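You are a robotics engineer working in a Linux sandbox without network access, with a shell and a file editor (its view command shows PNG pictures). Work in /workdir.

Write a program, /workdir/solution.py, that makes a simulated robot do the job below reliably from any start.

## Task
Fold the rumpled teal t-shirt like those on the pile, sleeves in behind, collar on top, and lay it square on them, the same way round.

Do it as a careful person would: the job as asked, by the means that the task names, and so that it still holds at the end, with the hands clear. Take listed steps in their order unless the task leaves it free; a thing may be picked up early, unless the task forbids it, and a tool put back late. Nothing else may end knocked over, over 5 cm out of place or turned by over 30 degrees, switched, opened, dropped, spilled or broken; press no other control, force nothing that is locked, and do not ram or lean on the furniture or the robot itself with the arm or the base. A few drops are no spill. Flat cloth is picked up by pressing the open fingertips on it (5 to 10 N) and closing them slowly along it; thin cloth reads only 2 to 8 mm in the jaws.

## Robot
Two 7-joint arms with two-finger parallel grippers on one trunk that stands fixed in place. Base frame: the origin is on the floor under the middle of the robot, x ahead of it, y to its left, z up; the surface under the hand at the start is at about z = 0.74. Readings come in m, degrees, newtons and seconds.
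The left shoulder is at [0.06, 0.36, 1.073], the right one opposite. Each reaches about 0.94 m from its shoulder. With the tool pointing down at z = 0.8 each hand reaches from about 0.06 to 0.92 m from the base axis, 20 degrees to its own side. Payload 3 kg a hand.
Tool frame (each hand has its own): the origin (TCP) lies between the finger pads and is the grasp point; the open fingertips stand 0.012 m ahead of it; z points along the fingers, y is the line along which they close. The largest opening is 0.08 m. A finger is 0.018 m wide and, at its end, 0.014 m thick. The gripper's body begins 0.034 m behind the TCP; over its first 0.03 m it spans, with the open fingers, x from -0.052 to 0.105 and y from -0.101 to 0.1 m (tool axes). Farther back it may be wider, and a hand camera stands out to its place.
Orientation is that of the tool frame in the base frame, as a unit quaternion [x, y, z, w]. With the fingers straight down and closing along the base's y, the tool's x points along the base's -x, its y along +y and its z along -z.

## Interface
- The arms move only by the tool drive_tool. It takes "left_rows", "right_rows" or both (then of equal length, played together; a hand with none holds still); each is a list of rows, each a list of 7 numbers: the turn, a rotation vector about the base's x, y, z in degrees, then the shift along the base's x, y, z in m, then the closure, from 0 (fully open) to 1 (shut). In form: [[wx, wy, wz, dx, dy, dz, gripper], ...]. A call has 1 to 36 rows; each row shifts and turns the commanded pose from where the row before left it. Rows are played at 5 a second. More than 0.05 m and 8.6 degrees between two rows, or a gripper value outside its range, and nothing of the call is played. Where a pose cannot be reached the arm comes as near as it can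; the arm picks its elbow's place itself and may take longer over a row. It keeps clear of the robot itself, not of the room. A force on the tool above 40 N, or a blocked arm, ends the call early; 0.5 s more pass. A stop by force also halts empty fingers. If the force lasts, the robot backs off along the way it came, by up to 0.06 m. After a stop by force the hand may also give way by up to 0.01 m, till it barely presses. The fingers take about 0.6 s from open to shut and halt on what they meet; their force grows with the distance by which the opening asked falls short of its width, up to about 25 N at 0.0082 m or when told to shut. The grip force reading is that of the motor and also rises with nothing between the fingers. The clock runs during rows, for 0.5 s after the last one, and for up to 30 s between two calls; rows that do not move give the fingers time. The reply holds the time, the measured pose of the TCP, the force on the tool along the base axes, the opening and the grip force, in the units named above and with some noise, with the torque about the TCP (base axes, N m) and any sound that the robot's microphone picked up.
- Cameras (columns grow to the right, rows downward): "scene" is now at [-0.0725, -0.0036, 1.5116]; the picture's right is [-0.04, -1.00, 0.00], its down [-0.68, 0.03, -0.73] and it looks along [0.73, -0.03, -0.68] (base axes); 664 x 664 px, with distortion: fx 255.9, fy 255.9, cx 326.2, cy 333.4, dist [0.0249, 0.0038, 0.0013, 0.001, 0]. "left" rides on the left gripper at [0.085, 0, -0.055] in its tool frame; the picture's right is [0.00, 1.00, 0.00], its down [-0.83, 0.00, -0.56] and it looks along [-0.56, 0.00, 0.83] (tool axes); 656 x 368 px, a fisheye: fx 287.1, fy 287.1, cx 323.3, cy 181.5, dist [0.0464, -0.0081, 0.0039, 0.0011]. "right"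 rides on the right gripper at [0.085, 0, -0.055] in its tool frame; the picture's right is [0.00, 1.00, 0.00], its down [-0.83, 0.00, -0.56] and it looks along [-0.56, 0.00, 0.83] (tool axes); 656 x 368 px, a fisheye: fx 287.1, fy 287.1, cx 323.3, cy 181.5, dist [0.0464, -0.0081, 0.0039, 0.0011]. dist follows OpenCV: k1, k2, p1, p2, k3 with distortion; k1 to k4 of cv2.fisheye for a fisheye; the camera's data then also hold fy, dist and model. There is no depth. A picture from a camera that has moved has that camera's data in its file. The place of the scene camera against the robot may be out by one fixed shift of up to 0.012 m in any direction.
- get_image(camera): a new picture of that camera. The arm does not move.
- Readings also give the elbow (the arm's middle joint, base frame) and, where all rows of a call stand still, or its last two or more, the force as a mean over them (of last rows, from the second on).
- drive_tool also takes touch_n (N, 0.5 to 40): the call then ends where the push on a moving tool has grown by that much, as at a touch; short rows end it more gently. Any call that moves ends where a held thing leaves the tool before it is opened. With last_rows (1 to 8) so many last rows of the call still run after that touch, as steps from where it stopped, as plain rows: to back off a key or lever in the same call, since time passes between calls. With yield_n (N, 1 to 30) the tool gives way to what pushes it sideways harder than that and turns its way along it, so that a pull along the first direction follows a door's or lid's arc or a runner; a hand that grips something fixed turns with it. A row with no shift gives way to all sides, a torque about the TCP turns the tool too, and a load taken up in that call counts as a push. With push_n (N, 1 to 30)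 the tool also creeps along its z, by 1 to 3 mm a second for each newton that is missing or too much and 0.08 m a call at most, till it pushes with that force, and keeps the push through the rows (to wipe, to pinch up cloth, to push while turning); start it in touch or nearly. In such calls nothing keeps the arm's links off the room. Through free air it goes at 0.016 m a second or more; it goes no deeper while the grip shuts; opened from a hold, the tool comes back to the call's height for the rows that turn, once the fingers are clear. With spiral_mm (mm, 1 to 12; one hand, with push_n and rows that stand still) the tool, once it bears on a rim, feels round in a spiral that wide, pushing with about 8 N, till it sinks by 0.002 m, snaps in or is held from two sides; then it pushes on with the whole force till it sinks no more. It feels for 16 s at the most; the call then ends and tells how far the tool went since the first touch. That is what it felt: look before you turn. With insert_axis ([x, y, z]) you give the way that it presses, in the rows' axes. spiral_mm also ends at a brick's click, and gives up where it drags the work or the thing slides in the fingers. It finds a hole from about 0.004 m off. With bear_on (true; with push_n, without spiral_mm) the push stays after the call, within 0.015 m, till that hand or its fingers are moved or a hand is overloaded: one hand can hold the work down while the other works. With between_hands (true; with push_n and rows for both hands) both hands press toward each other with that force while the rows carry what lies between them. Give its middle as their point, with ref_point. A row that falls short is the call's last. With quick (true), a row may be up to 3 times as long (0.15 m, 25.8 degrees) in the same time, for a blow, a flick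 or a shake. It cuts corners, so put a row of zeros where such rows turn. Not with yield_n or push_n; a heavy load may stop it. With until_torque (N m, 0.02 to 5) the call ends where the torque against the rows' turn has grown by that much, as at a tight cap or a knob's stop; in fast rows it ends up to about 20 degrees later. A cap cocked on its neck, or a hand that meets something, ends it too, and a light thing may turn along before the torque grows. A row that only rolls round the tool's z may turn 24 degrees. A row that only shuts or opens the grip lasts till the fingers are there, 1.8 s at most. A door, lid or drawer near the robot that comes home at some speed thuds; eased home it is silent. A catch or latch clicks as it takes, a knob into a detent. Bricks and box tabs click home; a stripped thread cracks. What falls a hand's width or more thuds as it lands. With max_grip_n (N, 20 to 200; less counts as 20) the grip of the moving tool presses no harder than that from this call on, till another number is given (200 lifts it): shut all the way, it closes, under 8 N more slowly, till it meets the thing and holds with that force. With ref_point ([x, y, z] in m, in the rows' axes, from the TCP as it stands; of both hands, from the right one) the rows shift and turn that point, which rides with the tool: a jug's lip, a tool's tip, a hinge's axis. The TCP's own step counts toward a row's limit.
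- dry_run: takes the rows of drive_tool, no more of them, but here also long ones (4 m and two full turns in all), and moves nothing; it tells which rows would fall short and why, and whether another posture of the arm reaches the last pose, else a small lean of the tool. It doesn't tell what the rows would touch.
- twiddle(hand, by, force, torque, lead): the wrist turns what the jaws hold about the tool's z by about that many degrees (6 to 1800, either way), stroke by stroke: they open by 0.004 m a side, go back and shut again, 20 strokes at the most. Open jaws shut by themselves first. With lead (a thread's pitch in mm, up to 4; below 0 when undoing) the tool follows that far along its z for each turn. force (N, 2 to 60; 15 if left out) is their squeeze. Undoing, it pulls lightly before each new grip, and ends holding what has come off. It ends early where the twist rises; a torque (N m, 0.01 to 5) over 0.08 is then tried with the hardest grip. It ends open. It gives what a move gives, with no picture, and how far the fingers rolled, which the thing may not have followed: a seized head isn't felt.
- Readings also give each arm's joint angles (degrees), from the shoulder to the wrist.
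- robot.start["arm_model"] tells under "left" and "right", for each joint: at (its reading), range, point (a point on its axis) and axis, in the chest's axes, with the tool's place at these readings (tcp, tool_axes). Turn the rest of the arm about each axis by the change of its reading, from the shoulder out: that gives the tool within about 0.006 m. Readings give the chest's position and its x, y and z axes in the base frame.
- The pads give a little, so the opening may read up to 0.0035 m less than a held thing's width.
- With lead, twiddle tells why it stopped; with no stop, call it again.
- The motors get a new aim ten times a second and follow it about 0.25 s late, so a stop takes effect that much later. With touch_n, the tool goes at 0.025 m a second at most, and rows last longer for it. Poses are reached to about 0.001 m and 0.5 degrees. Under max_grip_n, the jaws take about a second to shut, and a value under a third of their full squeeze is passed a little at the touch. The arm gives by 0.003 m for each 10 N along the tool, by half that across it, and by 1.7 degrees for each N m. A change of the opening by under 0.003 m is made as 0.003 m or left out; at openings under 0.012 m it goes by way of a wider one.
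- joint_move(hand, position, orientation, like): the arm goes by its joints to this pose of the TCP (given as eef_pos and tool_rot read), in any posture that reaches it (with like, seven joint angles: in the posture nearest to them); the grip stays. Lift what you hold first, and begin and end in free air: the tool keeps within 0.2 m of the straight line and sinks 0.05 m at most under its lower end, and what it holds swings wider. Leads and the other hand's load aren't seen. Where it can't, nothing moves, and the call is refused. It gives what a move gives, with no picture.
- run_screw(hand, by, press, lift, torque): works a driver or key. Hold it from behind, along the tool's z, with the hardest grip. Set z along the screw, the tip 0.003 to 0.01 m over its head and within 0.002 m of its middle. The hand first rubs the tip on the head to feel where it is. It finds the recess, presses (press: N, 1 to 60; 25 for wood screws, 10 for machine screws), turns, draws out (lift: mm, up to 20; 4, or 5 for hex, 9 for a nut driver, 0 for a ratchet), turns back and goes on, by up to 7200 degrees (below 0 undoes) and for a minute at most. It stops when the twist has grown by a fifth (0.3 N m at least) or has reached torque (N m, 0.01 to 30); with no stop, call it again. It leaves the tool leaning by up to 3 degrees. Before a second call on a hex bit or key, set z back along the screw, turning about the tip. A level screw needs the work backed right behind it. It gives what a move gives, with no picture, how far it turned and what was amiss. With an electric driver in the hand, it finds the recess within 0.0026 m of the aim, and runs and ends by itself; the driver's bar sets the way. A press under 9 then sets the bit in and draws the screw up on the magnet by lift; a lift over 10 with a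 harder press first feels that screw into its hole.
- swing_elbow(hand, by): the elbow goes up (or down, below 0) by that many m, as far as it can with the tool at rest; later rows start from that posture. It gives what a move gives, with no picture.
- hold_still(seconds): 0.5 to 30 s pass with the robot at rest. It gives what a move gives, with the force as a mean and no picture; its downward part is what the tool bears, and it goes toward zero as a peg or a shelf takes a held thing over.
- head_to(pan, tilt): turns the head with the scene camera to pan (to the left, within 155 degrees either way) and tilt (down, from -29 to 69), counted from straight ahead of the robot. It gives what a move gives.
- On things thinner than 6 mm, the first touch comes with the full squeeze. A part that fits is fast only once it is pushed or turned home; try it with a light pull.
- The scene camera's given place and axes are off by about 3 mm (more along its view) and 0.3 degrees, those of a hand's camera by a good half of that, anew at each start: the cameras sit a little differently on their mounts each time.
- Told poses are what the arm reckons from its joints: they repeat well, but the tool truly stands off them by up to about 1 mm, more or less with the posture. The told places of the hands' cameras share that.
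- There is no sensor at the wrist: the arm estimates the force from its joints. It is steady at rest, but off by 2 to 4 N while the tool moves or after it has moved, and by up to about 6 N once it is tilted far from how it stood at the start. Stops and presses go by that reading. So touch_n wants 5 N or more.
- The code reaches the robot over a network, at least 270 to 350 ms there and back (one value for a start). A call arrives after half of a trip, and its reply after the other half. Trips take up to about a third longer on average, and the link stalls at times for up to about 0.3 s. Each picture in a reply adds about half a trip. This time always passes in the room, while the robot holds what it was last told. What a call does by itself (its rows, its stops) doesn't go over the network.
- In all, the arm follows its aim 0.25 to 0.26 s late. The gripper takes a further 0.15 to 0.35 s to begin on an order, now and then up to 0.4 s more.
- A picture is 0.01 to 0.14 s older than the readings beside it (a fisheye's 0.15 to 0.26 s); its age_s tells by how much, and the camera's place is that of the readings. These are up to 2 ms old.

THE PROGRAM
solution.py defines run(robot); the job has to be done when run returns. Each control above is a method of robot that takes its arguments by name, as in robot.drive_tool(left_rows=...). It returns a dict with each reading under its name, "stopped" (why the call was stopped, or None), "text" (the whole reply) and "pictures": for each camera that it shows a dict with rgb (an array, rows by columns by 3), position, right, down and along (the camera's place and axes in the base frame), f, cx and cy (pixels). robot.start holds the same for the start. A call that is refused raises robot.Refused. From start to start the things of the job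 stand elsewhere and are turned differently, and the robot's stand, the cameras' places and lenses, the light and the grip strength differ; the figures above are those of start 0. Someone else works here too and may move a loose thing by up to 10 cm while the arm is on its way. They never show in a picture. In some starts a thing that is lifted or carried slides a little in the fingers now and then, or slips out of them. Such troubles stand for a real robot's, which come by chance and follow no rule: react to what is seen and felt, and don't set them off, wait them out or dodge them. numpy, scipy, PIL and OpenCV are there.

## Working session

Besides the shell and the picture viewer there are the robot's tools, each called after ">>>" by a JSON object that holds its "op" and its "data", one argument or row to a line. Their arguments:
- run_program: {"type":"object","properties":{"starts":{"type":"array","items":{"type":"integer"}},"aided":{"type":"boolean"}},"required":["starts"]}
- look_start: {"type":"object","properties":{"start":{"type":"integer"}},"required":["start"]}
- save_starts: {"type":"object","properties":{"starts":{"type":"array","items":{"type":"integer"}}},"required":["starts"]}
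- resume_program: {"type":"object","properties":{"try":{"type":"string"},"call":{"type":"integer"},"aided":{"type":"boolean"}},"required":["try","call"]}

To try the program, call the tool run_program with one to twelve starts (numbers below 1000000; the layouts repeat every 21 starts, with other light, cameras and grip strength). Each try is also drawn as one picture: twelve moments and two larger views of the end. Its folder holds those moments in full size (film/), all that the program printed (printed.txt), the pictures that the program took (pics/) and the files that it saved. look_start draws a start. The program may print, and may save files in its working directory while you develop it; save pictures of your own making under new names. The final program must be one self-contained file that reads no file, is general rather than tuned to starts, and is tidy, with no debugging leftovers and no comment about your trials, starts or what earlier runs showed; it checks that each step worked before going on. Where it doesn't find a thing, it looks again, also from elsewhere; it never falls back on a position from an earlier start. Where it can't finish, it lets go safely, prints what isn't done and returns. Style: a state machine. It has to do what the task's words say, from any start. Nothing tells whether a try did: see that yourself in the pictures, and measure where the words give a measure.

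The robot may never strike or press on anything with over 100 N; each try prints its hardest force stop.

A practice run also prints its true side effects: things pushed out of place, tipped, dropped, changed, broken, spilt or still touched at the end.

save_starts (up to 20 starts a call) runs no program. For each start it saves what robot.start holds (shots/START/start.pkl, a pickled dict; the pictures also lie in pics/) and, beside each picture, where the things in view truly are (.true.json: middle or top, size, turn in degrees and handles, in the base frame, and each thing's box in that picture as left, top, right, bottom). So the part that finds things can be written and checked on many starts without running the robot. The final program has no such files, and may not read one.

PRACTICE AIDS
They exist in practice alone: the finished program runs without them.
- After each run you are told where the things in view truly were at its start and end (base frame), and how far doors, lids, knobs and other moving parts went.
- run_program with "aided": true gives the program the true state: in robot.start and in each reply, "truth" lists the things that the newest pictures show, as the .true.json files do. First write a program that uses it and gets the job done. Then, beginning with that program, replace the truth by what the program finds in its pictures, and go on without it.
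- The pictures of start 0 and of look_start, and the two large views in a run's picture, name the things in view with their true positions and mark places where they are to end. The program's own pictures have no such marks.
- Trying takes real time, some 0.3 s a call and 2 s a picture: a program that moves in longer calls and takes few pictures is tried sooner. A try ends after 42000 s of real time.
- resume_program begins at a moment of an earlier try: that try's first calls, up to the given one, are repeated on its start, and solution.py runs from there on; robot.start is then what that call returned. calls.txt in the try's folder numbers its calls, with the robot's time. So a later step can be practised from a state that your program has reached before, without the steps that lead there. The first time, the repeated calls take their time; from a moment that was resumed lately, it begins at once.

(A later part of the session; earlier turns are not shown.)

```bash
cd /workdir; cat dev/src/a_base* dev/src/d_job* dev/src/z_dev*
```

```text
"""Fold a rumpled t-shirt like those on the pile and lay it square on them."""
import cv2
import numpy as np
from scipy import ndimage
from scipy.spatial.transform import Rotation

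TABLE_Z = 0.74
HANDS = ('left', 'right')
SIDE = {'left': 1, 'right': -1}
OTHER = {'left': 'right', 'right': 'left'}

# Half of a flat t-shirt: (out from the middle line, down from the neck), in m.
NAPE = np.array([0.0, 0.012])
NECK = np.array([0.053, 0.0])
SHOULDER = np.array([0.141, 0.043])
CUFF_TOP = np.array([0.251, 0.119])
CUFF_LOW = np.array([0.194, 0.195])
ARMPIT = np.array([0.157, 0.182])
HEM = np.array([0.157, 0.434])
HALF_SHIRT = np.array([NAPE, NECK, SHOULDER, CUFF_TOP, CUFF_LOW, ARMPIT, HEM, [0.0, HEM[1]]])


def unit(degrees):
    a = np.radians(degrees)
    return np.stack([np.cos(a), np.sin(a)], -1)


def bearing(v):
    return float(np.degrees(np.arctan2(v[1], v[0])))


def wrap(degrees):
    return (degrees + 180) % 360 - 180


def length(v):
    return float(np.linalg.norm(v))


def towards(start, end):
    return (end - start) / max(length(end - start), 1e-9)


def left_of(v):
    return np.stack([-v[..., 1], v[..., 0]], -1)


# ---------------------------------------------------------------- the job

CUFF_HOLD = np.array([0.233, 0.122])
HEM_HOLD = np.array([0.142, 0.420])
HANG_SPAN = 0.29
SLACK_SPAN = 0.24
HEM_DIP = 0.02
HALF_OPENING = 0.035
HALF_ARCH = 0.1
HALF_SWEEP = 0.02
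TIP_OPENING = 0.04
SIDE_OPENING = 0.035
CREASE_LOSS = 0.011
HEM_NARROWER = 0.004
PACKET_OPENING = 0.05
PACKET_LEAN = 30
PACKET_DRAG = 0.025
LONG_HOLD = 0.42
TIME_LIMIT = 600


def arch(start, end, z_start, z_end, height):
    """Places (xy, z) over which a held edge is turned from start to end."""
    return [(start + share * (end - start), z_start + share * (z_end - z_start) + rise * height)
            for share, rise in ((0.15, 0.5), (0.5, 1.0), (0.8, 0.5), (1.0, 0.0))]


def raised(poses, height):
    return {hand: changed(p, up=height) for hand, p in poses.items()}


class Job:
    """A state machine: each state is a method that returns the next one."""

    def __init__(self, robot):
        self.robot, self.arms = robot, Arms(robot)
        self.pile, self.pile_top, self.pile_print = None, None, None
        self.near, self.right = None, None
        self.shirt = None
        self.stage = 'loose'
        self.trailed = 0
        self.setbacks = 0

    def run(self):
        state = self.survey
        while state:
            self.note('state', state.__name__)
            try:
                state = state()
            except (Interrupted, self.robot.Refused) as why:
                self.note('interrupted', why)
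                state = self.recover

    def note(self, *words):
        pass

    # ---- helpers

    @property
    def left(self):
        """The left end of the free part of the mat."""
        return self.pile.corners()[:, 1].min()

    @property
    def middle(self):
        return (self.left + self.right) / 2

    @property
    def width(self):
        """The width to which the shirt is folded."""
        return self.pile.width - 0.002

    def picture(self, camera):
        return self.robot.get_image(camera=camera)['pictures'][camera]

    def resting(self, hand):
        y = self.left - 0.06 if hand == 'left' else -0.34
        return pose((self.near - 0.02, y), 1.0, -SIDE[hand] * 50, opening=WIDE_OPEN)

    def looking(self, y):
        return pose((self.near + 0.11, y), 1.1, 0, (-8, 0), WIDE_OPEN)

    def free_cloth(self, picture, z):
        """The largest piece of cloth beside the pile, or None."""
        view = TopView(picture, z)
        free = ~view.shadow(self.pile.corners(0.012), self.pile_top) & (GRID[..., 1] > self.right - 0.03)
        return next(iter(view.cloths(free)), None)

    def look_at_pile(self, centre):
        look = {'left': pose(centre - 0.05, 1.03, 0, (-8, 0), WIDE_OPEN)}
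        self.arms.arrange_elbows(look)
        self.arms.move(look, {})
        return self.picture('left')

    def clear_of_pile(self, p):
        body = p[:3] + rotation(p).apply([[x, y, -0.034] for x, y in ((0.105, 0), (0, 0.1), (0, -0.1))])
        beside = np.abs((body[:, XY] - self.pile.centre) @ np.array([self.pile.axis, self.pile.across]).T)
        over = (beside < np.array([self.pile.length, self.pile.width]) / 2 + 0.005).all(1)
        return not (over & (body[:, Z] < self.pile_top + 0.006)).any()

    def above_pile(self, p):
        while not self.clear_of_pile(p):
            p = changed(p, up=0.004)
        return p

    def pinch_options(self, hand, point, pleat, opening):
        """(cost, pose) of the ways to pinch at a point, with the pleat running along a bearing."""
        ahead = heading(hand, point)
        options = []
        for yaw in wrap(pleat) + np.arange(-390, 391, 15):
            if -190 < SIDE[hand] * (yaw - ahead) < 100:
                for tilt in (0, 10, 19):
                    p = pose(point, TOUCH_Z, yaw, tilt * unit(yaw), opening)
                    if stretch(hand, p) < FULL_STRETCH and self.clear_of_pile(p):
                        askew = abs(wrap(2 * (yaw - pleat))) / 2
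                        options.append((askew + 0.25 * abs(yaw - ahead + 40 * SIDE[hand]) + 0.3 * tilt, p))
        return sorted(options, key=lambda option: option[0])

    def pair_options(self, targets):
        """(cost, poses) of the ways in which both hands pinch their (point, pleat), the cheapest first."""
        left, right = (self.pinch_options(hand, *targets[hand], SIDE_OPENING)[:20] for hand in HANDS)
        options = []
        for left_cost, left_pose in left:
            for right_cost, right_pose in right:
                poses = {'left': left_pose, 'right': right_pose}
                gap = clearance(poses)
                if gap > 0.14:
                    options.append((left_cost + right_cost + 600 * max(0, 0.22 - gap), poses))
        return sorted(options, key=lambda option: option[0])

    def on_mat(self, point, inward):
        """A point to pinch, moved into the cloth until there is table under it."""
        for _ in range(10):
            if point[0] > self.near - 0.004 and point[1] > self.right + 0.004:
                break
            point = point + 0.005 * inward
        return point

    def get_ready(self, poses, onward=(), before=()):
        """Sets the elbows for a pinch and what follows it, and tells whether all of that is in reach."""
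        legs = [*before, raised(poses, 0.07), poses, *onward]
        self.arms.arrange_elbows(*legs)
        return self.arms.can_reach(*legs)

    def grab(self, poses, height=0.022, before=()):
        """Brings the hands over the poses and pinches there."""
        self.arms.move(*before, raised(poses, height + 0.05), raised(poses, height))
        if not self.arms.pinch(list(poses)):
            self.arms.move(*self.arms.releasing({hand: self.arms.aim[hand] for hand in poses}))
            raise Interrupted('the fingers missed the cloth')

    # ---- states

    def survey(self):
        """Finds the pile, the shirt and the edges of the mat."""
        for x, y in ((0.64, 0.08), (0.6, 0.18), (0.6, -0.05)):
            self.arms.move({'left': pose((x, y), 1.1, 0, (-8, 0), WIDE_OPEN),
                            'right': pose((0.5, -0.35), 1.02, 50, opening=WIDE_OPEN)}, {})
            overview = self.picture('left')
            cloths = [cloth for cloth in TopView(overview, TABLE_Z + 0.02).cloths() if cloth.area > 0.02]
            stack = find_stack(cloths)
            if stack is None or len(cloths) < 2:
                continue
            edges = find_mat(TopView(overview, TABLE_Z), next(cloth for cloth in cloths if cloth is not stack))
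            if edges is None:
                continue
            self.near, self.right = edges
            self.arms.elbow_limit['left'] = stack.centre[1] - 0.055
            close = self.look_at_pile(stack.centre)
            height = print_height([overview, close], stack.centre)
            stack = height and find_stack(TopView(close, height - 0.008).cloths())
            if stack:
                self.pile, self.pile_top = as_folded_shirt(stack), height + 0.01
                self.pile_print = TopView(close, height).print_near(self.pile.centre, 0.1)
                self.note('pile', self.pile.centre, bearing(self.pile.axis), self.pile.widths, self.pile.length, 'print', self.pile_print, height, 'mat', edges)
                return self.inspect
        print('Not done: the shirt and its pile were not found.')
        return None

    def inspect(self):
        """Looks at the shirt from above with the hands out of the way."""
        aside = changed(self.resting('right'), (-0.08, -0.18) if self.stage in ('strip', 'packet') else (0, 0))
        self.arms.move({'right': aside, 'left': self.looking(self.middle)}, {})
        picture = self.picture('left')
        spot = TopView(picture, self.pile_top - 0.01).print_near(self.pile_print, 0.015)
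        self.shirt = self.free_cloth(picture, TABLE_Z + {'strip': 0.008, 'packet': 0.012}.get(self.stage, 0.005))
        if spot is None or self.shirt is None:
            self.note('lost', spot)
            self.setbacks += 1
            return self.survey if self.setbacks < 9 else None
        return self.choose

    def choose(self):
        """Goes on with the next fold if the last one is good, else opens the shirt out again."""
        if self.arms.reading['time'] > TIME_LIMIT:
            print('Not done: the shirt could not be folded in time.')
            return None
        stage, self.stage = self.stage, 'loose'
        self.note('stage', stage, 'area', self.shirt.area, 'print', self.shirt.shows_print)
        if stage == 'strip' and self.strip_is_neat():
            return self.fold_in_half
        if stage == 'packet' and self.packet_is_neat():
            return self.lay_on_pile
        self.sides = find_sides(self.shirt)
        if not self.sides and stage == 'spread':
            self.sides = side_of_triangle(self.shirt)
        self.note('sides', [(s.cuff, s.hem) for s in self.sides])
        if stage == 'one side' and self.one_side_is_folded():
            return self.fold_near_side
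        return self.take_side if self.sides else self.take_tip

    def take_tip(self):
        """Picks the shirt up by the part that sticks out most."""
        outline = self.shirt.outline
        for tip in outline[np.argsort(-np.linalg.norm(outline - self.shirt.centre, axis=1))[::5]]:
            inward = self.shirt.inward(tip)
            point = self.on_mat(tip + 0.018 * inward, inward)
            options = [(cost - 100 * SIDE[hand] * (point[1] - self.middle), hand, p) for hand in HANDS
                       for cost, p in self.pinch_options(hand, point, bearing(inward), 0.05)[:1]]
            if options:
                break
        else:
            print('Not done: the shirt is out of reach.')
            return None
        _, self.lead, p = min(options, key=lambda option: option[0])
        make_way = [{'left': self.resting('left'), 'right': changed(p, up=0.22)}] if self.lead == 'right' else []
        self.arms.arrange_elbows(*make_way, {self.lead: p})
        self.grab({self.lead: p}, 0.035, make_way)
        self.trailed = 0
        return self.trail

    def trail(self):
        """Hangs the shirt from one hand, trails it over the mat and takes its far tip with the other."""
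        lead, free, aim = self.lead, OTHER[self.lead], self.arms.aim
        side, yaw = SIDE[lead], -SIDE[lead] * 60
        start = np.array([self.near + 0.06, self.middle - 0.19 * side])
        end = np.array([min(self.near + 0.3, 0.85), self.middle + 0.26 * side])
        look = {free: self.looking(self.middle - 0.12 * side)}
        release = self.arms.releasing({free: aim[free]}) if aim[free][Z] < 0.9 else [{}]
        self.arms.move(*release[:-1], release[-1] | {lead: changed(aim[lead], up=0.09), 'step': 0.04})
        legs = [{lead: changed(aim[lead], up=0.1), free: self.resting(free)},
                {lead: reaching(lead, start, 1.25, yaw), free: changed(self.resting(free), (-0.08, 0))},
                {lead: reaching(lead, start + 0.75 * (end - start), 0.84, yaw)},
                {lead: reaching(lead, end, 0.8, yaw), free: self.resting(free)}, look, {}]
        self.arms.arrange_elbows(*legs)
        self.arms.move(*legs)
        self.trailed += 1
        for _ in range(3):
            shirt = self.free_cloth(self.picture(free), TABLE_Z + 0.005)
            if shirt is None:
                break
            tip = shirt.farthest_from(end)
            inward = shirt.inward(tip)
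            point = self.on_mat(tip + 0.016 * inward, inward)
            options = [p for _, p in self.pinch_options(free, point, bearing(inward), TIP_OPENING)
                       if clearance({lead: aim[lead], free: p}) > 0.2]
            self.note('length', length(point - end))
            poses = next(({free: p} for p in options[:4] if self.get_ready({free: p})), None)
            if poses is None:
                break
            self.arms.move(raised(poses, 0.072), raised(poses, 0.022))
            if self.arms.pinch([free]):
                self.lead, self.span = free, length(point - end)
                return self.spread if self.span > LONG_HOLD or self.trailed >= 4 else self.trail
            self.arms.move(*self.arms.releasing({free: aim[free]}), look, {})
        return self.recover

    def spread(self):
        """Stretches the shirt between both hands and draws it over the table's edge onto the mat."""
        y, gap, far = max(0.02, self.right + 0.27), self.near - 0.08, min(self.near + 0.305, 0.845)

        def both(x, z, span, yaw):
            return {hand: reaching(hand, (x, y + SIDE[hand] * span / 2), z, -SIDE[hand] * yaw) for hand in HANDS}

        self.arms.move(raised(self.arms.aim, 0.1))
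        legs = [both(gap + 0.16, 1.12, self.span - 0.02, 70), both(gap, 1.14, self.span - 0.02, 70)]
        self.arms.arrange_elbows(*legs, both(gap, 0.8, self.span + 0.04, 70), both(far, 0.785, self.span + 0.04, 40))
        self.arms.move(*legs)
        self.arms.play(self.arms.plan([both(gap, 1.14, self.span + 0.08, 70) | {'step': 0.005}]), touch_n=5)
        span = self.arms.aim['left'][1] - self.arms.aim['right'][1] - 0.01
        self.note('span', self.span, span)
        slack = both(far, 0.772, span - 0.03, 40)
        self.arms.move(both(gap - 0.04, 0.85, span, 70), both(self.near - 0.02, 0.79, span, 70),
                       both(self.near + 0.2, 0.785, span, 60), both(far, 0.785, span, 40), slack,
                       *self.arms.releasing(slack))
        self.stage = 'spread'
        return self.inspect

    def side_targets(self, side):
        """Where to pinch the sleeve and the hem of one side, and how the pleats shall run."""
        down = towards(side.frame.to_table(ARMPIT), side.hem)
        cuff_in, hem_in = -side.frame.out, self.shirt.inward(side.hem)
        return [(self.on_mat(corner + inset * inward, inward), bearing(down))
                for corner, inset, inward in ((side.cuff, 0.018, cuff_in), (side.hem, 0.02, hem_in))]

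    def take_side(self):
        """Pinches a sleeve and the hem's corner below it."""
        options = []
        for side in self.sides:
            cuff, hem = self.side_targets(side)
            for hand in HANDS:
                crossed = -300 * SIDE[hand] * (cuff[0][1] - hem[0][1])
                options += [(cost + crossed, hand, poses)
                            for cost, poses in self.pair_options({hand: cuff, OTHER[hand]: hem})[:6]]
        for cost, self.sleeve_hand, poses in sorted(options, key=lambda option: option[0])[:10]:
            self.note('try', cost, self.sleeve_hand, poses['left'], poses['right'], clearance(poses))
            if self.get_ready(poses):
                self.grab(poses)
                return self.fold_far_side
        return self.take_tip

    def fold_far_side(self):
        """Draws the shirt flat onto the mat by one side, and turns that side over."""
        aim, sleeve, hem = self.arms.aim, self.sleeve_hand, OTHER[self.sleeve_hand]
        yaws = {}
        for hand in HANDS:
            twist = aim[hand][YAW] - bearing(aim[OTHER[hand]][XY] - aim[hand][XY])
            yaws[hand] = -SIDE[hand] * (90 if abs(wrap(twist)) < 120 else -70)
        y = max(0.02, self.right + 0.29) if sleeve == 'right' else 0.02
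        gap, centre = self.near - 0.1, max(self.near + 0.225, 0.76)
        crease = centre + self.width / 2 + CREASE_LOSS
        lead = CUFF_HOLD[0] - HEM_HOLD[0]

        def both(hem_x, hem_z, sleeve_x, sleeve_z, lean=0, span=HANG_SPAN):
            inward = 150 * (HANG_SPAN - span)
            return {hand: reaching(hand, (x, y + SIDE[hand] * span / 2), z, yaws[hand], (lean, -SIDE[hand] * inward))
                    for hand, x, z in ((hem, hem_x, hem_z), (sleeve, sleeve_x, sleeve_z))}

        hang = [both(self.near + 0.05, 1.13, self.near + 0.05, 1.13 + lead, span=SLACK_SPAN),
                both(gap, 1.17 - HEM_DIP, gap, 1.17 + lead, span=SLACK_SPAN)]
        draw = [both(gap - 0.02, 0.86, gap - 0.02, 0.86 + lead, span=HANG_SPAN - 0.02),
                both(self.near - 0.01, 0.8, self.near + 0.075, 0.85), both(centre + 0.01, 0.8, centre + 0.09, 0.84),
                both(centre + 0.115, 0.82, centre + 0.12, 0.945) | {'step': 0.035}]
        self.arms.move(raised(aim, 0.08))
        self.arms.arrange_elbows(*hang, *draw)
        self.arms.move(*hang)
        self.note('hang')
        self.arms.move(*draw)
        seen = self.free_cloth(self.picture('scene'), TABLE_Z + 0.005)
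        face_up = seen is not None and seen.shows_print
        self.note('face up', face_up, 'yaws', yaws, 'sleeve', sleeve)
        end = both(2 * (crease - HEM_NARROWER) - centre - HEM_HOLD[0], 0.768, 2 * crease - centre - CUFF_HOLD[0], 0.768, 14)
        self.arms.move(both(crease - 0.01, 0.8, crease - 0.015, 0.875, 14) | {'step': 0.03},
                       end | {'step': 0.03}, *self.arms.releasing(end, shift=(-0.01, 0)))
        self.stage = 'loose' if face_up else 'one side'
        return self.inspect

    def one_side_is_folded(self):
        """Whether the near half lies flat, back up, and the far side's crease runs straight beside the neck."""
        for side in self.sides:
            if side.frame.out[0] > -0.8 or self.shirt.shows_print:
                continue
            misfit, frame = WHOLE_SIDE.refit(self.shirt, side.frame)
            out, down = frame.to_shirt(self.shirt.points).T
            line, wavy = edge_line(down, out, 0.05, 0.39, -1)
            offsets = -np.polyval(line, [0.05, 0.39])
            self.note('one side', 'misfit', misfit, 'crease', offsets, 'wavy', wavy, 'hem', frame.to_shirt(side.hem), 'cuff', frame.to_shirt(side.cuff), 'origin', frame.origin, bearing(frame.down))
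            if misfit < 0.008 and np.abs(offsets - self.width / 2).max() < 0.04 and wavy < 0.025 and frame.to_shirt(side.hem)[1] > 0.405:
                ends = frame.to_table([[np.polyval(line, v), v] for v in (0.0, HEM[1])])
                along = towards(*ends)
                self.side = side
                self.crease = Frame(ends[0], along, left_of(along) * np.sign(left_of(along) @ frame.out))
                return True
        return False

    def fold_near_side(self):
        """Draws the shirt to the near edge of the mat and turns its near side over."""
        self.collar_way = way = -np.sign(self.crease.down[1])
        sleeve = 'left' if way > 0 else 'right'
        targets = dict(zip((sleeve, OTHER[sleeve]), self.side_targets(self.side)))
        hem_y = min(-0.13, self.left - 0.04 - HEM[1]) if way > 0 else max(0.23, self.right + 0.035 + HEM[1])
        far_x = max(self.near + 0.012, 0.545) + self.width
        goal = Frame(np.array([far_x, hem_y + way * HEM[1]]), np.array([0, -way]), np.array([-1, 0]))
        places = {}
        for hand, (point, _) in targets.items():
            held = self.crease.to_shirt(point)
            flap = held[0] - self.width - CREASE_LOSS + (0 if hand == sleeve else 2 * HEM_NARROWER)
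            start, end = goal.to_table(held), goal.to_table(held - [2 * flap, 0])
            places[hand] = [(point - [0.008, 0], 0.763), (start, 0.765)] + arch(start, end, 0.76, 0.772, 0.85 * flap)
            self.note(hand, 'held', held, 'flap', flap)
        for _, poses in self.pair_options(targets)[:8]:
            legs = [{hand: self.above_pile(reaching(hand, *places[hand][i], poses[hand][YAW])) for hand in HANDS}
                    | {'step': step} for i, step in enumerate((0.01, 0.035, 0.04, 0.04, 0.04, 0.04))]
            self.note('try', poses['left'], poses['right'], clearance(poses))
            if self.get_ready(poses, legs):
                self.grab(poses)
                self.arms.move(*legs, *self.arms.releasing({hand: legs[-1][hand] for hand in HANDS}, shift=(0.01, 0)))
                self.stage = 'strip'
                return self.inspect
        return self.take_side

    def strip_is_neat(self):
        self.box = box = Oblong(self.shirt, np.array([0, self.collar_way]))
        self.note('strip', 'centre', box.centre, bearing(box.axis), 'widths', box.widths, 'length', box.length, 'wavy', box.wavy, 'skew', box.skew, 'notch', box.notch)
        return np.abs(box.widths - self.width).max() < 0.06 and abs(box.length - HEM[1]) < 0.05

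    def fold_in_half(self):
        """Carries the middle of the hem over to the collar."""
        box = self.box
        point = box.foot + (HALF_OPENING / 2 - 0.004) * box.axis
        fold = box.foot + (box.length - self.pile.length + 0.02) * box.axis
        end = 2 * fold - point - 0.015 * box.axis
        places = zip(arch(point, end, 0.765, 0.785, HALF_ARCH), (0, 10, 25, 28), (0.025, 0.04, 0.04, 0.03))
        places = [(xy, z, -tilt * box.axis, step) for (xy, z), tilt, step in places]
        for _, grip in self.pinch_options('left', point, bearing(box.across), HALF_OPENING)[:4]:
            legs = [{'left': self.above_pile(reaching('left', xy, z, grip[YAW], lean)), 'step': step}
                    for xy, z, lean, step in places]
            self.note('half', grip, legs[-1]['left'])
            if self.get_ready({'left': grip}, legs):
                self.grab({'left': grip}, 0.03)
                self.arms.move(*legs)
                self.note('halved')
                self.arms.move(*self.arms.releasing({'left': legs[-1]['left']}, shift=HALF_SWEEP * box.axis))
                self.stage = 'packet'
                return self.inspect
        return self.choose

    def packet_is_neat(self):
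        self.box = box = Oblong(self.shirt, self.box.axis)
        self.note('packet', 'centre', box.centre, bearing(box.axis), 'widths', box.widths, 'length', box.length, 'wavy', box.wavy, 'skew', box.skew, 'fill', box.fill)
        return abs(box.width - self.width) < 0.06 and abs(box.length - self.pile.length) < 0.06

    def lay_on_pile(self):
        """Lifts the folded shirt by its fold and lays it on the pile, front up."""
        box, pile = self.box, self.pile
        turn = wrap(bearing(pile.axis) - bearing(-box.axis))
        yaws = [yaw for yaw in bearing(box.across) + np.arange(-360, 361, 180) if -190 < yaw < 70 and -185 < yaw + turn < 115]
        yaw = min(yaws, key=lambda a: abs(a + 40))
        grip = pose(box.foot + (PACKET_OPENING / 2 - 0.007) * box.axis, TOUCH_Z, yaw, opening=PACKET_OPENING)
        hang = box.length + 0.025
        end = pile.foot + 0.012 * pile.axis
        over = end + (hang + PACKET_DRAG - 0.01) * pile.axis

        def at(xy, z, lean, step):
            return {'left': reaching('left', xy, z, yaw + turn, lean * pile.axis), 'step': step}

        lift = [{'left': changed(grip, 0.01 * box.axis, 0.03, opening=0), 'step': 0.015},
                {'left': reaching('left', grip[XY] + 0.8 * box.length * box.axis, TABLE_Z + hang + 0.01, yaw), 'step': 0.035},
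                {'left': reaching('left', grip[XY] + 0.9 * box.length * box.axis, self.pile_top + hang + 0.035, yaw), 'step': 0.025}]
        carry = [at(over, self.pile_top + hang + 0.02, PACKET_LEAN, 0.03), {'rows': 2}]
        lay = [at(over, self.pile_top + hang - 0.015, PACKET_LEAN, 0.02),
               at(end + 0.03 * pile.axis, self.pile_top + 0.04, PACKET_LEAN, 0.03),
               at(end, self.pile_top + 0.025, PACKET_LEAN, 0.015)]
        self.note('ready', self.get_ready({'left': grip}, lift + carry + lay), yaw, turn)
        self.grab({'left': grip}, 0.035)
        self.arms.move(*lift)
        self.note('lifted')
        self.arms.move(*carry)
        self.note('over')
        self.arms.move(*lay)
        self.note('laid')
        self.arms.move(*self.arms.releasing({'left': lay[-1]['left']}, shift=-0.01 * pile.axis))
        return self.verify

    def verify(self):
        self.look_at_pile(self.pile.centre)
        self.arms.move({'left': self.looking(self.middle + 0.1)}, {})
        self.picture('left')
        return None

    def recover(self):
        """Puts down over the mat whatever is held, opens the hands and starts again from a look."""
        arms = self.arms
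        holding = arms.holding()
        if any(arms.aim[hand][0] < self.near + 0.1 or arms.aim[hand][Z] > 0.85 for hand in holding):
            shift = np.array([self.near + 0.22, self.middle]) - np.mean([arms.aim[hand][XY] for hand in holding], 0)
            places = {hand: arms.aim[hand][XY] + shift for hand in holding}
            for z in (1.0, 0.82):
                arms.play(arms.plan([{hand: reaching(hand, places[hand], z, arms.aim[hand][YAW]) if hand in holding
                                      else self.resting(hand) for hand in HANDS}]))
        low = {hand: arms.aim[hand] for hand in HANDS if arms.aim[hand][Z] < 0.9}
        if low:
            arms.play(arms.plan(arms.releasing(low)))
        self.setbacks += 1
        if self.setbacks > 8:
            print('Not done: too many setbacks.')
            return None
        return self.inspect if self.pile else self.survey


def run(robot):
    Job(robot).run()


# ======================= dev hooks
import json, time, traceback
LOG = open('log.txt', 'w')
def fmt(x):
    if isinstance(x, (float, np.floating)): return '%.4g' % x
    if isinstance(x, np.ndarray): return str(np.round(x, 3).tolist()).replace(' ', '')
    if isinstance(x, (list, tuple)): return '(' + ' '.join(map(fmt, x)) + ')'
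    return str(x)
def log(*a): print(*map(fmt, a), file=LOG, flush=True)
class Proxy:
    def __init__(s, r):
        s.r = r; s.start = r.start; s.Refused = r.Refused; s.n = 0; s.t0 = time.time(); s.tag = ''; s.last = r.start
    def __getattr__(s, name):
        def call(**kw):
            R = getattr(s.r, name)(**kw); s.n += 1
            if name == 'get_image':
                t = R.get('truth') or []; t = t['things'] if isinstance(t, dict) else t
                c = kw['camera']; p = R['pictures'][c]; nm = 'p%03d_%s_%s' % (s.n, s.tag, c)
                cv2.imwrite(nm + '.png', np.ascontiguousarray(p['rgb'][..., ::-1]))
                json.dump({**{k: (v.tolist() if hasattr(v, 'tolist') else v) for k, v in p.items() if k != 'rgb'},
                           'truth': [o for o in t if 'shirt' in o['name']], 'hands': {h: list(map(float, s.last[h + '_eef_pos'])) for h in HANDS}}, open(nm + '.json', 'w'))
                log('   c%d pic %s' % (s.n, nm), [o['lies_open'] for o in t if 'lies_open' in o])
            elif name == 'dry_run':
                if 'every row is in reach' not in R['text']: log('dry c%d' % s.n, R['text'][:220])
            elif 'time' in R:
                s.last = R
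                log('   c%d t=%.1f r=%.0f' % (s.n, R['time'], time.time() - s.t0), ' '.join('%s%s F%s w%.1f' % (h[0], fmt(np.array(R[h + '_eef_pos'])), fmt(np.round(R[h + '_ft_force']).astype(int)), 1000 * R[h + '_grip_width']) for h in HANDS), 'q3 %.0f %.0f ey %.2f' % (R['left_joint angles'][2], R['right_joint angles'][2], R['left_elbow'][1]), name[:5] if name != 'drive_tool' else '',
                    'TOUCH' if 'changed by as much' in (R['stopped'] or '') else (R['stopped'] or '')[:200], R['text'].split('time:')[0][:250].replace('\n', ' ') if 'short' in R['text'] else '')
            return R
        return call
class DevJob(Job):
    def note(s, *w):
        log(*w)
        if w[0] == 'state': s.robot.tag = w[1] if w[1] != 'inspect' else s.stage.replace(' ', '')
        if w[0] in PICS:
            s.robot.tag = w[0]
            for c in PICS[w[0]]: s.picture(c)
    def choose(s):
        t = s.arms.reading['time']; nxt = super().choose()
        if nxt and nxt.__name__ in ('take_tip', 'take_side') and t > LOOSE_LIMIT: log('CAP'); return None
        return nxt
LOOSE_LIMIT = 150
PICS = {'hang': ['scene'], 'halved': ['scene'], 'lifted': ['scene'], 'over': ['scene'], 'laid': ['scene']}
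def run(robot):
    vary(lane(robot))
    try: DevJob(Proxy(robot)).run()
    except Exception: log(traceback.format_exc()); print('CRASH')
```

```bash
cd /workdir; cat dev/src/b_vision.py dev/src/c_arms.py; cp -r dev/src dev/src_015; sh dev/build.sh; python3 -c "import ast;ast.parse(open('/workdir/solution.py').read())"
```

```text
# ---------------------------------------------------------------- seeing

CELL = 0.002
GRID_CORNER = np.array([1.15, 0.80])
GRID = GRID_CORNER - CELL * np.moveaxis(np.indices((400, 650)), 0, -1)


def to_cells(points):
    return (GRID_CORNER - np.asarray(points)) / CELL


def project(picture, points):
    """Pixels at which points of the base frame show in a picture."""
    rays = points - np.asarray(picture['position'])
    x, y, z = (rays @ np.asarray(picture[axis]) for axis in ('right', 'down', 'along'))
    k = picture['dist']
    if picture['model'] == 'fisheye':
        r = np.hypot(x, y) + 1e-12
        a = np.arctan2(r, z)
        scale = a * (1 + a**2 * (k[0] + a**2 * (k[1] + a**2 * (k[2] + a**2 * k[3])))) / r
        u, v = x * scale, y * scale
    else:
        x, y = x / np.maximum(z, 1e-3), y / np.maximum(z, 1e-3)
        r2 = x * x + y * y
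        scale = 1 + r2 * (k[0] + r2 * (k[1] + r2 * k[4]))
        u = x * scale + 2 * k[2] * x * y + k[3] * (r2 + 2 * x * x)
        v = y * scale + k[2] * (r2 + 2 * y * y) + 2 * k[3] * x * y
    return np.stack([picture['cx'] + picture['f'] * u, picture['cy'] + picture['fy'] * v], -1)


class TopView:
    """A picture redrawn as seen from above, true to scale at height z."""

    def __init__(self, picture, z):
        self.z, self.eye = z, np.asarray(picture['position'])
        pixels = project(picture, np.dstack([GRID, np.full(GRID.shape[:2], z)])).astype(np.float32)
        rgb = cv2.remap(np.ascontiguousarray(picture['rgb']), pixels, None, cv2.INTER_LINEAR)
        self.rgb = cv2.GaussianBlur(rgb, (0, 0), 0.8).astype(np.float32)
        r, g, b = np.moveaxis(self.rgb, -1, 0)
        self.teal = (r < 0.7 * np.minimum(g, b) - 4) & (b > 0.7 * g) & (g > 0.7 * b)
        self.orange = (r > 1.2 * g + 10) & (r > 1.4 * b)

    def shadow(self, corners, top):
        """The cells that an upright box with this footprint hides."""
        lid = self.eye[:2] + (corners - self.eye[:2]) * (self.eye[2] - self.z) / (self.eye[2] - top)
        cells = np.round(to_cells(np.vstack([corners, lid]))[:, ::-1]).astype(np.int32)
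        return cv2.fillConvexPoly(np.zeros(self.teal.shape, np.uint8), cv2.convexHull(cells), 1) > 0

    def print_near(self, guess, radius):
        """The middle of the orange print that lies nearest to a guess, or None."""
        labels, count = ndimage.label(ndimage.binary_dilation(self.orange, iterations=4))
        marks = [GRID[(labels == i + 1) & self.orange] for i in range(count)]
        middles = [mark.mean(0) for mark in marks if 2e-4 < len(mark) * CELL**2 < 3e-3]
        return min((m for m in middles if length(m - guess) < radius), key=lambda m: length(m - guess), default=None)

    def cloths(self, allowed=True):
        """The teal patches of some size, the largest first."""
        labels, _ = ndimage.label(ndimage.binary_opening(self.teal & allowed))
        sizes = np.bincount(labels.ravel())[1:] * CELL**2
        return [Shape(ndimage.binary_fill_holes(labels == i + 1), self)
                for i in np.argsort(-sizes) if sizes[i] > 0.008]


class Shape:
    """The silhouette of a piece of cloth on the table."""

    def __init__(self, mask, view):
        self.mask, self.view = mask, view
        self.points = GRID[mask]
        self.centre = self.points.mean(0)
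        self.area = len(self.points) * CELL**2
        contour = max(cv2.findContours(mask.astype(np.uint8), cv2.RETR_EXTERNAL, cv2.CHAIN_APPROX_NONE)[0], key=len)
        self.outline = GRID[contour[:, 0, 1], contour[:, 0, 0]]
        inside, outside = (cv2.distanceTransform(m.astype(np.uint8), cv2.DIST_L2, 5) for m in (mask, ~mask))
        self.depths = CELL * np.where(mask, inside - 0.5, 0.5 - outside)
        self.shows_print = (mask & view.orange).sum() * CELL**2 > 1e-4

    def depth(self, points, order=1):
        """How far points lie inside the outline; negative outside."""
        return ndimage.map_coordinates(self.depths, np.moveaxis(to_cells(points), -1, 0), order=order, mode='nearest')

    def around(self, point, radius):
        return self.points[np.linalg.norm(self.points - point, axis=1) < radius]

    def farthest_from(self, point):
        return self.outline[np.argmax(np.linalg.norm(self.outline - point, axis=1))]

    def corner(self, guess, outward, radius=0.03):
        """The point of the outline near a guess that stands out most in a direction."""
        gaps = np.linalg.norm(self.outline - guess, axis=1)
        near = self.outline[gaps < max(radius, gaps.min() + CELL)]
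        height = near @ outward
        return near[height > height.max() - CELL].mean(0)

    def inward(self, tip):
        return towards(tip, self.around(tip, 0.04).mean(0))


class Frame:
    """Where a flat shirt lies: its neck, the way down to its hem and the way out to one side."""

    def __init__(self, origin, down, out):
        self.origin, self.down, self.out = origin, down, out

    def to_table(self, points):
        return self.origin + np.asarray(points) @ np.array([self.out, self.down])

    def to_shirt(self, points):
        return (points - self.origin) @ np.array([self.out, self.down]).T


class Pattern:
    """A stretch of the flat shirt's outline, to be found in a silhouette."""

    def __init__(self, corners):
        whole = np.vstack([HALF_SHIRT, HALF_SHIRT[::-1] * [-1, 1]]).astype(np.float32)
        probes = []
        for a, b in zip(corners, corners[1:]):
            across = 0.008 * left_of(towards(a, b))
            for p in np.linspace(a, b, round(length(b - a) / 0.012), endpoint=False):
                probes += [p - across, p, p + across]
        self.probes = np.array(probes)
        self.depths = np.array([cv2.pointPolygonTest(whole, tuple(p), True) for p in self.probes])

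    def misfits(self, shape, poses, mirror, order=1):
        """Mean miss in m for each pose: where the cuff's top lies, and the bearing of the hem."""
        down = unit(poses[:, 2])[:, None]
        local = self.probes - CUFF_TOP
        points = poses[:, None, :2] + local[:, :1] * mirror * left_of(down) + local[:, 1:] * down
        return np.minimum(np.abs(shape.depth(points, order) - self.depths), 0.015).mean(1)

    def settle(self, shape, pose, mirror):
        steps = np.moveaxis(np.indices((3, 3, 3)), 0, -1).reshape(-1, 3) - 1
        for size in [4] * 4 + [2] * 4 + [1] * 4 + [0.5] * 3:
            poses = pose + steps * size * np.array([0.001, 0.001, 0.5])
            misfits = self.misfits(shape, poses, mirror)
            pose = poses[np.argmin(misfits)]
        down = unit(pose[2])
        out = mirror * left_of(down)
        return misfits.min(), Frame(pose[:2] - CUFF_TOP[0] * out - CUFF_TOP[1] * down, down, out)

    def search(self, shape):
        """The best (misfit, frame) of each handedness at up to two places, the best first."""
        tips = shape.outline[::4]
        turns = np.arange(0, 360, 6)
        poses = np.column_stack([np.repeat(tips, len(turns), 0), np.tile(turns, len(tips))])
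        found = []
        for mirror in (1, -1):
            misfits = self.misfits(shape, poses, mirror, order=0)
            for _ in range(2):
                best = poses[np.argmin(misfits)]
                found.append(self.settle(shape, best, mirror))
                misfits[np.linalg.norm(poses[:, :2] - best[:2], axis=1) < 0.05] = np.inf
        return sorted(found, key=lambda fit: fit[0])

    def refit(self, shape, frame):
        pose = np.append(frame.to_table(CUFF_TOP), bearing(frame.down))
        return self.settle(shape, pose, np.sign(frame.out @ left_of(frame.down)))


SLEEVE = Pattern([SHOULDER, CUFF_TOP, CUFF_LOW, ARMPIT, ARMPIT + [0, 0.07]])
WHOLE_SIDE = Pattern([NECK * [-1, 1], *HALF_SHIRT])


class Side:
    """The top of a sleeve's cuff and the hem's corner below it."""

    def __init__(self, frame, cuff, hem):
        self.frame, self.cuff, self.hem = frame, cuff, hem


def end_of_seam(shape, frame):
    """Follows the outline down from an armpit to the hem's corner; None where there is none."""
    armpit = frame.to_table(ARMPIT)
    start = np.argmin(np.linalg.norm(shape.outline - armpit, axis=1))
    seams = [np.roll(shape.outline, -start, 0)[::way] for way in (1, -1)]
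    seam = min(seams, key=lambda s: length(s[30] - (armpit + 0.06 * frame.down)))
    reach = np.linalg.norm(seam - armpit, axis=1)
    seam_length = HEM[1] - ARMPIT[1]
    seam = seam[:min(200, np.argmax(np.append(reach, 1) > seam_length + 0.045))]
    first = np.argmax(reach > seam_length - 0.055)
    if not 0 < first < len(seam):
        return None
    down = towards(armpit, seam[first])
    out = left_of(down) * np.sign(left_of(down) @ frame.out)
    last = first + np.argmax(seam[first:] @ (down + out))
    bulge = np.abs((seam[:last] - armpit) @ left_of(towards(armpit, seam[last]))).max()
    return seam[last] if first < last < len(seam) - 5 and bulge < 0.03 and down @ frame.down > 0.8 else None


def find_sides(shape):
    """The sides of the shirt that show in its silhouette from the cuff to the hem."""
    sides = [Side(frame, shape.corner(frame.to_table(CUFF_TOP), frame.out, 0.015), end_of_seam(shape, frame))
             for misfit, frame in SLEEVE.search(shape) if misfit < 0.0045]
    return [side for side in sides if side.hem is not None]


def side_of_triangle(shape):
    """The side of a shirt that lies doubled along its diagonal: from the apex to the nearer end."""
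    end = shape.farthest_from(shape.centre)
    ends = [end, shape.farthest_from(end)]
    apex = shape.outline[np.argmax(np.abs((shape.outline - end) @ left_of(towards(*ends))))]
    hem = min(ends, key=lambda point: length(point - apex))
    if shape.area < 0.07 or abs(length(hem - apex) - length(HEM - CUFF_TOP)) > 0.04:
        return []
    mirror = np.sign((apex - shape.centre) @ left_of(hem - apex))
    down = unit(bearing(hem - apex) + mirror * (bearing(HEM - CUFF_TOP) - 90))
    out = mirror * left_of(down)
    return [Side(Frame(apex - CUFF_TOP[0] * out - CUFF_TOP[1] * down, down, out), apex, hem)]


def edge_line(along, across, low, high, sign):
    """Straight line (slope, offset) through one long edge between low and high, and its waviness."""
    stations = np.arange(low, high, 0.01)
    edge = np.array([sign * (np.max(sign * across[np.abs(along - s) < 0.005], initial=-1) + CELL / 2)
                     for s in stations])
    line = np.polyfit(stations, edge, 1)
    return line, np.abs(edge - np.polyval(line, stations)).max()


class Oblong:
    """A folded shirt as a rectangle; axis points from its foot to its head."""

    def __init__(self, shape, axis):
        for _ in range(3):
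            along, across = ((shape.points - shape.centre) @ v for v in (axis, left_of(axis)))
            low, high = along.min() + 0.025, along.max() - 0.035
            (left, wavy_l), (right, wavy_r) = (edge_line(along, across, low, high, sign) for sign in (1, -1))
            self.axis = axis
            axis = unit(bearing(axis) + np.degrees(np.arctan((left[0] + right[0]) / 2)))
        self.across = left_of(self.axis)
        self.widths = np.polyval(left - right, [low, high])
        self.width, self.wavy = self.widths.mean(), max(wavy_l, wavy_r)
        middle = (left[1] + right[1]) / 2
        half = 0.35 * self.width
        foot, _ = edge_line(across, along, middle - half, middle + half, -1)
        start = np.polyval(foot, middle)
        self.skew = np.degrees(np.arctan(foot[0]))
        self.length = along.max() + CELL / 2 - start
        self.foot = shape.centre + middle * self.across + start * self.axis
        self.centre = self.foot + self.axis * self.length / 2
        self.notch = along.max() - along[np.abs(across - middle) < 0.01].max(initial=-1)
        self.fill = shape.area / (self.width * self.length)

    def corners(self, margin=0.0):
        a, b = (self.length / 2 + margin) * self.axis, (self.width / 2 + margin) * self.across
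        return self.centre + np.array([a + b, a - b, -a - b, b - a])


def as_folded_shirt(shape):
    """The oblong whose head is the side of a silhouette that has the neck's notch."""
    turn = cv2.minAreaRect(shape.outline.astype(np.float32))[2]
    return max((Oblong(shape, unit(turn + 90 * i)) for i in range(4)), key=lambda box: box.notch)


def find_stack(cloths):
    """The silhouette that is a neatly folded shirt with its print up, or None."""
    for cloth in cloths:
        if cloth.shows_print and cloth.area > 0.02:
            box = as_folded_shirt(cloth)
            if box.wavy < 0.012 and box.fill > 0.88:
                return cloth
    return None


def print_height(pictures, guess):
    """The height at which two pictures from different places show a print at the same spot."""
    levels = (TABLE_Z, TABLE_Z + 0.06)
    spots = [[TopView(picture, z).print_near(guess, 0.12) for picture in pictures] for z in levels]
    if any(spot is None for pair in spots for spot in pair):
        return None
    low, high = (first - second for first, second in spots)
    return levels[0] + (levels[1] - levels[0]) * (low @ (low - high)) / length(low - high)**2


def find_mat(view, shirt):
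    """The near and the right edge of the even surface on which the shirt lies."""
    ring = (shirt.depths < -0.01) & (shirt.depths > -0.04)
    blue = view.rgb[..., 2] / np.median(view.rgb[ring][:, 2])
    blue[ndimage.binary_dilation(view.teal | shirt.mask, iterations=4)] = np.nan
    row, column = to_cells(shirt.centre).astype(int)
    edges = []
    for band, start in ((blue[:, column - 90:column + 90], row), (blue[row - 40:row + 90].T, column)):
        profile = np.ma.median(np.ma.masked_invalid(band[start:]), axis=1).filled(1)
        drop = profile[4:] / np.maximum(profile[:-4], 0.01)
        first = np.argmax(drop < 0.8)
        if drop[first] >= 0.8:
            return None
        edges.append(start + first + np.argmin(drop[first:first + 4]) + 2)
    return GRID_CORNER - CELL * np.array(edges)


# ---------------------------------------------------------------- moving
#
# A pose is [x, y, z, yaw, lean x, lean y, opening]: the tool points down, is turned by yaw
# (0: camera toward the robot) and leans so that the fingers point along the lean (degrees).

XY, Z, YAW, LEAN, OPENING = slice(0, 2), 2, 3, slice(4, 6), 6
WIDE_OPEN = 0.08
TOUCH_Z = TABLE_Z + 0.015
POINT_DOWN = Rotation.from_quat([0, 1, 0, 0])
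FULL_STRETCH = 0.703


class Interrupted(Exception):
    """A move did not go as planned."""


def pose(xy, z, yaw, lean=(0, 0), opening=0.0):
    return np.array([*xy, z, yaw, *lean, opening], float)


def changed(old, shift=(0, 0), up=0.0, turn=0.0, opening=None):
    new = old + [*shift, up, turn, 0, 0, 0]
    if opening is not None:
        new[OPENING] = opening
    return new


def leaning(lean):
    return Rotation.from_rotvec([lean[1], -lean[0], 0], degrees=True)


def rotation(p):
    return leaning(p[LEAN]) * Rotation.from_euler('z', p[YAW], degrees=True) * POINT_DOWN


def shoulder(hand):
    return np.array([0.06, 0.36 * SIDE[hand], 1.073])


def heading(hand, xy):
    return bearing(xy - shoulder(hand)[XY])


def fingers_axis(p):
    tilt = np.radians(length(p[LEAN]))
    return np.append(np.sin(tilt) * towards(0, p[LEAN]), -np.cos(tilt))


def wrist(p):
    return p[:3] - 0.207 * fingers_axis(p)


def stretch(hand, p):
    """Distance from the shoulder to the end of the forearm in this pose."""
    axis, span = fingers_axis(p), wrist(p) - shoulder(hand)
    return np.hypot(span @ axis, length(span - (span @ axis) * axis) - 0.088)


def reaching(hand, xy, z, yaw, lean=(0, 0), opening=0.0):
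    """A pose in the air that leans farther outward as far as the reach needs."""
    outward = unit(heading(hand, np.asarray(xy)))
    options = [pose(xy, z, yaw, lean + tilt * outward, opening) for tilt in range(0, 56, 2)]
    return min(options, key=lambda p: max(stretch(hand, p), FULL_STRETCH - 0.008))


def clearance(poses):
    """How far each wrist keeps from the other arm, seen from above; 0 where the arms cross."""
    gaps, beyond = [], []
    for hand in HANDS:
        own, base, other = wrist(poses[hand])[XY], shoulder(OTHER[hand])[XY], wrist(poses[OTHER[hand]])[XY]
        arm = towards(base, other)
        beside = SIDE[hand] * (own - base) @ left_of(arm)
        gaps.append(abs(beside) if (own - other) @ arm < 0 else length(own - other))
        beyond.append(beside < 0)
    return 0.0 if all(beyond) else min(gaps)


def rows_along(track):
    return [[*map(float, (rotation(b) * rotation(a).inv()).as_rotvec(degrees=True)), *map(float, b[:3] - a[:3]),
             float(np.clip(1 - b[OPENING] / WIDE_OPEN, 0, 1))] for a, b in zip(track, track[1:])]


class Linkage:
    """The joints of one arm, to foresee where its elbow will go."""

    def __init__(self, model, chest):
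        self.rest, self.limits = np.radians(model['at']), np.radians(model['range']).T
        self.points, self.axes = np.add(model['point'], chest), np.array(model['axis'])
        self.tcp, self.tool = np.add(model['tcp'], chest), Rotation.from_matrix(np.transpose(model['tool_axes']))

    def approach(self, postures, p):
        """One least step of each posture toward a pose, with the elbows and the misses before it."""
        turn, shift = Rotation.identity(len(postures)), np.zeros((len(postures), 3))
        points, axes = [], []
        for point, axis, angles in zip(self.points, self.axes, (postures - self.rest).T):
            points.append(turn.apply(point) + shift)
            axes.append(turn.apply(axis))
            step = Rotation.from_rotvec(axes[-1] * angles[:, None])
            turn, shift = step * turn, step.apply(shift - points[-1]) + points[-1]
        tcp = turn.apply(self.tcp) + shift
        effects = np.stack([np.hstack([np.cross(a, tcp - q), 0.3 * a]) for a, q in zip(axes, points)], -1)
        error = np.hstack([p[:3] - tcp, 0.3 * (rotation(p) * (turn * self.tool).inv()).as_rotvec()])
        weights = np.linalg.solve(effects @ effects.transpose(0, 2, 1) + 1e-4 * np.eye(6), error[..., None])
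        postures = np.clip(postures + (effects * weights).sum(1), *self.limits)
        return postures, points[3], np.linalg.norm(error, axis=1)

    def follow(self, postures, track):
        """For each posture: the elbow's places along a track, and the worst miss."""
        elbows, misses = [], []
        for p in track:
            postures, elbow, miss = self.approach(self.approach(postures, p)[0], p)
            elbows.append(elbow)
            misses.append(miss)
        return np.array(elbows), np.max(misses, 0)


class Arms:
    """Both arms, driven from pose to pose."""

    def __init__(self, robot):
        self.robot, self.reading = robot, robot.start
        self.links = {hand: Linkage(robot.start['arm_model'][hand], robot.start['chest position']) for hand in HANDS}
        self.elbow_limit = {'left': 0.39, 'right': 0.55}
        self.aim = {}
        for hand in HANDS:
            self.aim[hand] = pose((0, 0), 0, 0, opening=self.reading[hand + '_grip_width'])
            self.aim[hand] = self.measured(hand)

    def measured(self, hand):
        turned = Rotation.from_quat(self.reading[hand + '_tool_rot'])
        axis = turned.apply([0, 0, 1])
        lean = np.degrees(np.arccos(np.clip(-axis[2], -1, 1))) * towards(0, axis[XY])
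        yaw = bearing((leaning(lean).inv() * turned).apply([-1, 0, 0]))
        aim, position = self.aim[hand], self.reading[hand + '_eef_pos']
        return pose(position[:2], position[2], aim[YAW] + wrap(yaw - aim[YAW]), lean, aim[OPENING])

    def holds(self, hand):
        return self.aim[hand][OPENING] == 0 and self.reading[hand + '_grip_width'] > 0.0008

    def holding(self):
        return [hand for hand in HANDS if self.holds(hand)]

    def plan(self, legs):
        """The poses of each hand, row by row. A leg maps hands to poses, and 'step' to m a row."""
        tracks = {hand: [self.aim[hand]] for hand in HANDS if any(hand in leg for leg in legs)}
        for leg in legs:
            moves = {hand: leg.get(hand, track[-1]) - track[-1] for hand, track in tracks.items()}
            count = max(max(length(move[:3]) / leg.get('step', 0.049), length(move[3:6]) / 8.4)
                        for move in moves.values())
            count = max(leg.get('rows', 1), int(np.ceil(count - 1e-6)))
            for hand, track in tracks.items():
                track.extend(track[-1] + np.outer(np.arange(1, count + 1) / count, moves[hand]))
        return tracks

    def play(self, tracks, **options):
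        """Drives along the tracks and returns why that was stopped, or None."""
        for first in range(0, len(next(iter(tracks.values()))) - 1, 36):
            rows = {}
            for hand, track in tracks.items():
                part = track[first:first + 37]
                rows[hand + '_rows'] = rows_along(part)
                self.aim[hand] = changed(part[-1], opening=round(part[-1][OPENING], 4))
            self.reading = self.robot.drive_tool(**rows, **options)
            if self.reading['stopped']:
                self.aim.update({hand: self.measured(hand) for hand in tracks})
                return self.reading['stopped']
        return None

    def can_reach(self, *legs):
        """Whether the arms could go through these legs without falling short or meeting each other."""
        tracks = self.plan(legs)
        count = len(next(iter(tracks.values())))
        picks = np.unique(np.linspace(0, count - 1, 25).round().astype(int))
        rows = {hand + '_rows': rows_along([track[i] for i in picks]) for hand, track in tracks.items()}
        return 'every row is in reach' in self.robot.dry_run(**rows)['text']

    def arrange_elbows(self, *legs):
        """Swings the elbows, with the tools at rest in free air, so that they stay tucked in along these legs."""
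        for hand, track in self.plan(legs).items():
            aim, inward = self.aim[hand], np.arange(-20, 71, 10)
            postures = np.tile(self.reading[hand + '_joint angles'], (len(inward) + 1, 1)).astype(float)
            postures[1:, [0, 2, 4]] = np.outer(inward, [0.65, -1, 0.6]) - [SIDE[hand] * heading(hand, aim[XY]), 0, 0]
            postures = np.radians(postures)
            for _ in range(8):
                postures = self.links[hand].approach(postures, aim)[0]
            elbows, misses = self.links[hand].follow(postures, track)
            spread = (SIDE[hand] * elbows[..., 1] + np.clip(0.5 * (elbows[..., 0] - 0.15), 0, 0.06)).max(0)
            costs = 100 * np.maximum(spread - self.elbow_limit[hand], 0) + 30 * misses + np.abs(postures[:, 2])
            best = np.argmin(costs)
            if costs[best] < costs[0] - 0.5 and aim[Z] > TABLE_Z + 0.08:
                self.reading = self.robot.joint_move(hand=hand, position=aim[:3].tolist(),
                                                     orientation=rotation(aim).as_quat().tolist(),
                                                     like=np.degrees(postures[best]).tolist())
                if self.reading['stopped']:
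                    self.aim[hand] = self.measured(hand)
                    raise Interrupted(self.reading['stopped'])

    def move(self, *legs):
        """Moves leg by leg and makes sure that the hands arrive and keep what they hold."""
        tracks = self.plan(legs)
        carrying = [hand for hand in self.holding() if hand not in tracks or tracks[hand][-1][OPENING] < 1e-6]
        stopped = self.play(tracks)
        if stopped:
            raise Interrupted(stopped)
        for hand in tracks:
            aim, actual = self.aim[hand], self.measured(hand)
            miss = length(aim[:3] - actual[:3])
            if miss > 0.006 or length(aim[3:6] - actual[3:6]) > 3:
                self.aim[hand] = actual
            if miss > 0.025:
                raise Interrupted(f'the {hand} hand fell short by {miss:.3f} m')
        if not all(self.holds(hand) for hand in carrying):
            raise Interrupted('the cloth slipped out of the fingers')

    def pinch(self, hands, floor=TOUCH_Z):
        """Presses the open fingertips on the cloth below them and shuts them along it."""
        for hand in hands:
            down = changed(self.aim[hand], up=floor - 0.008 - self.aim[hand][Z])
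            self.play(self.plan([{hand: down, 'step': 0.005}]), touch_n=6)
        pressed = {hand: changed(self.aim[hand], up=-0.0015, turn=0.2, opening=0.75 * self.aim[hand][OPENING]) for hand in hands}
        shut = {hand: changed(pressed[hand], turn=0.6, opening=0) for hand in hands}
        rested = {hand: changed(shut[hand], turn=-0.8) for hand in hands}
        self.play(self.plan([pressed, {**shut, 'rows': 3}, {**rested, 'rows': 2}]))
        return all(self.holds(hand) for hand in hands)

    def releasing(self, poses, opening=0.03, shift=(0, 0)):
        """Legs that open the fingers at these poses and lift them clear of the cloth."""
        opened = {hand: changed(p, turn=0.6, opening=opening) for hand, p in poses.items()}
        return [{**opened, 'rows': 2},
                {**{hand: changed(p, shift, up=0.003) for hand, p in opened.items()}, 'rows': 2},
                {hand: changed(p, shift, up=0.06) for hand, p in opened.items()} | {'step': 0.03}]
```

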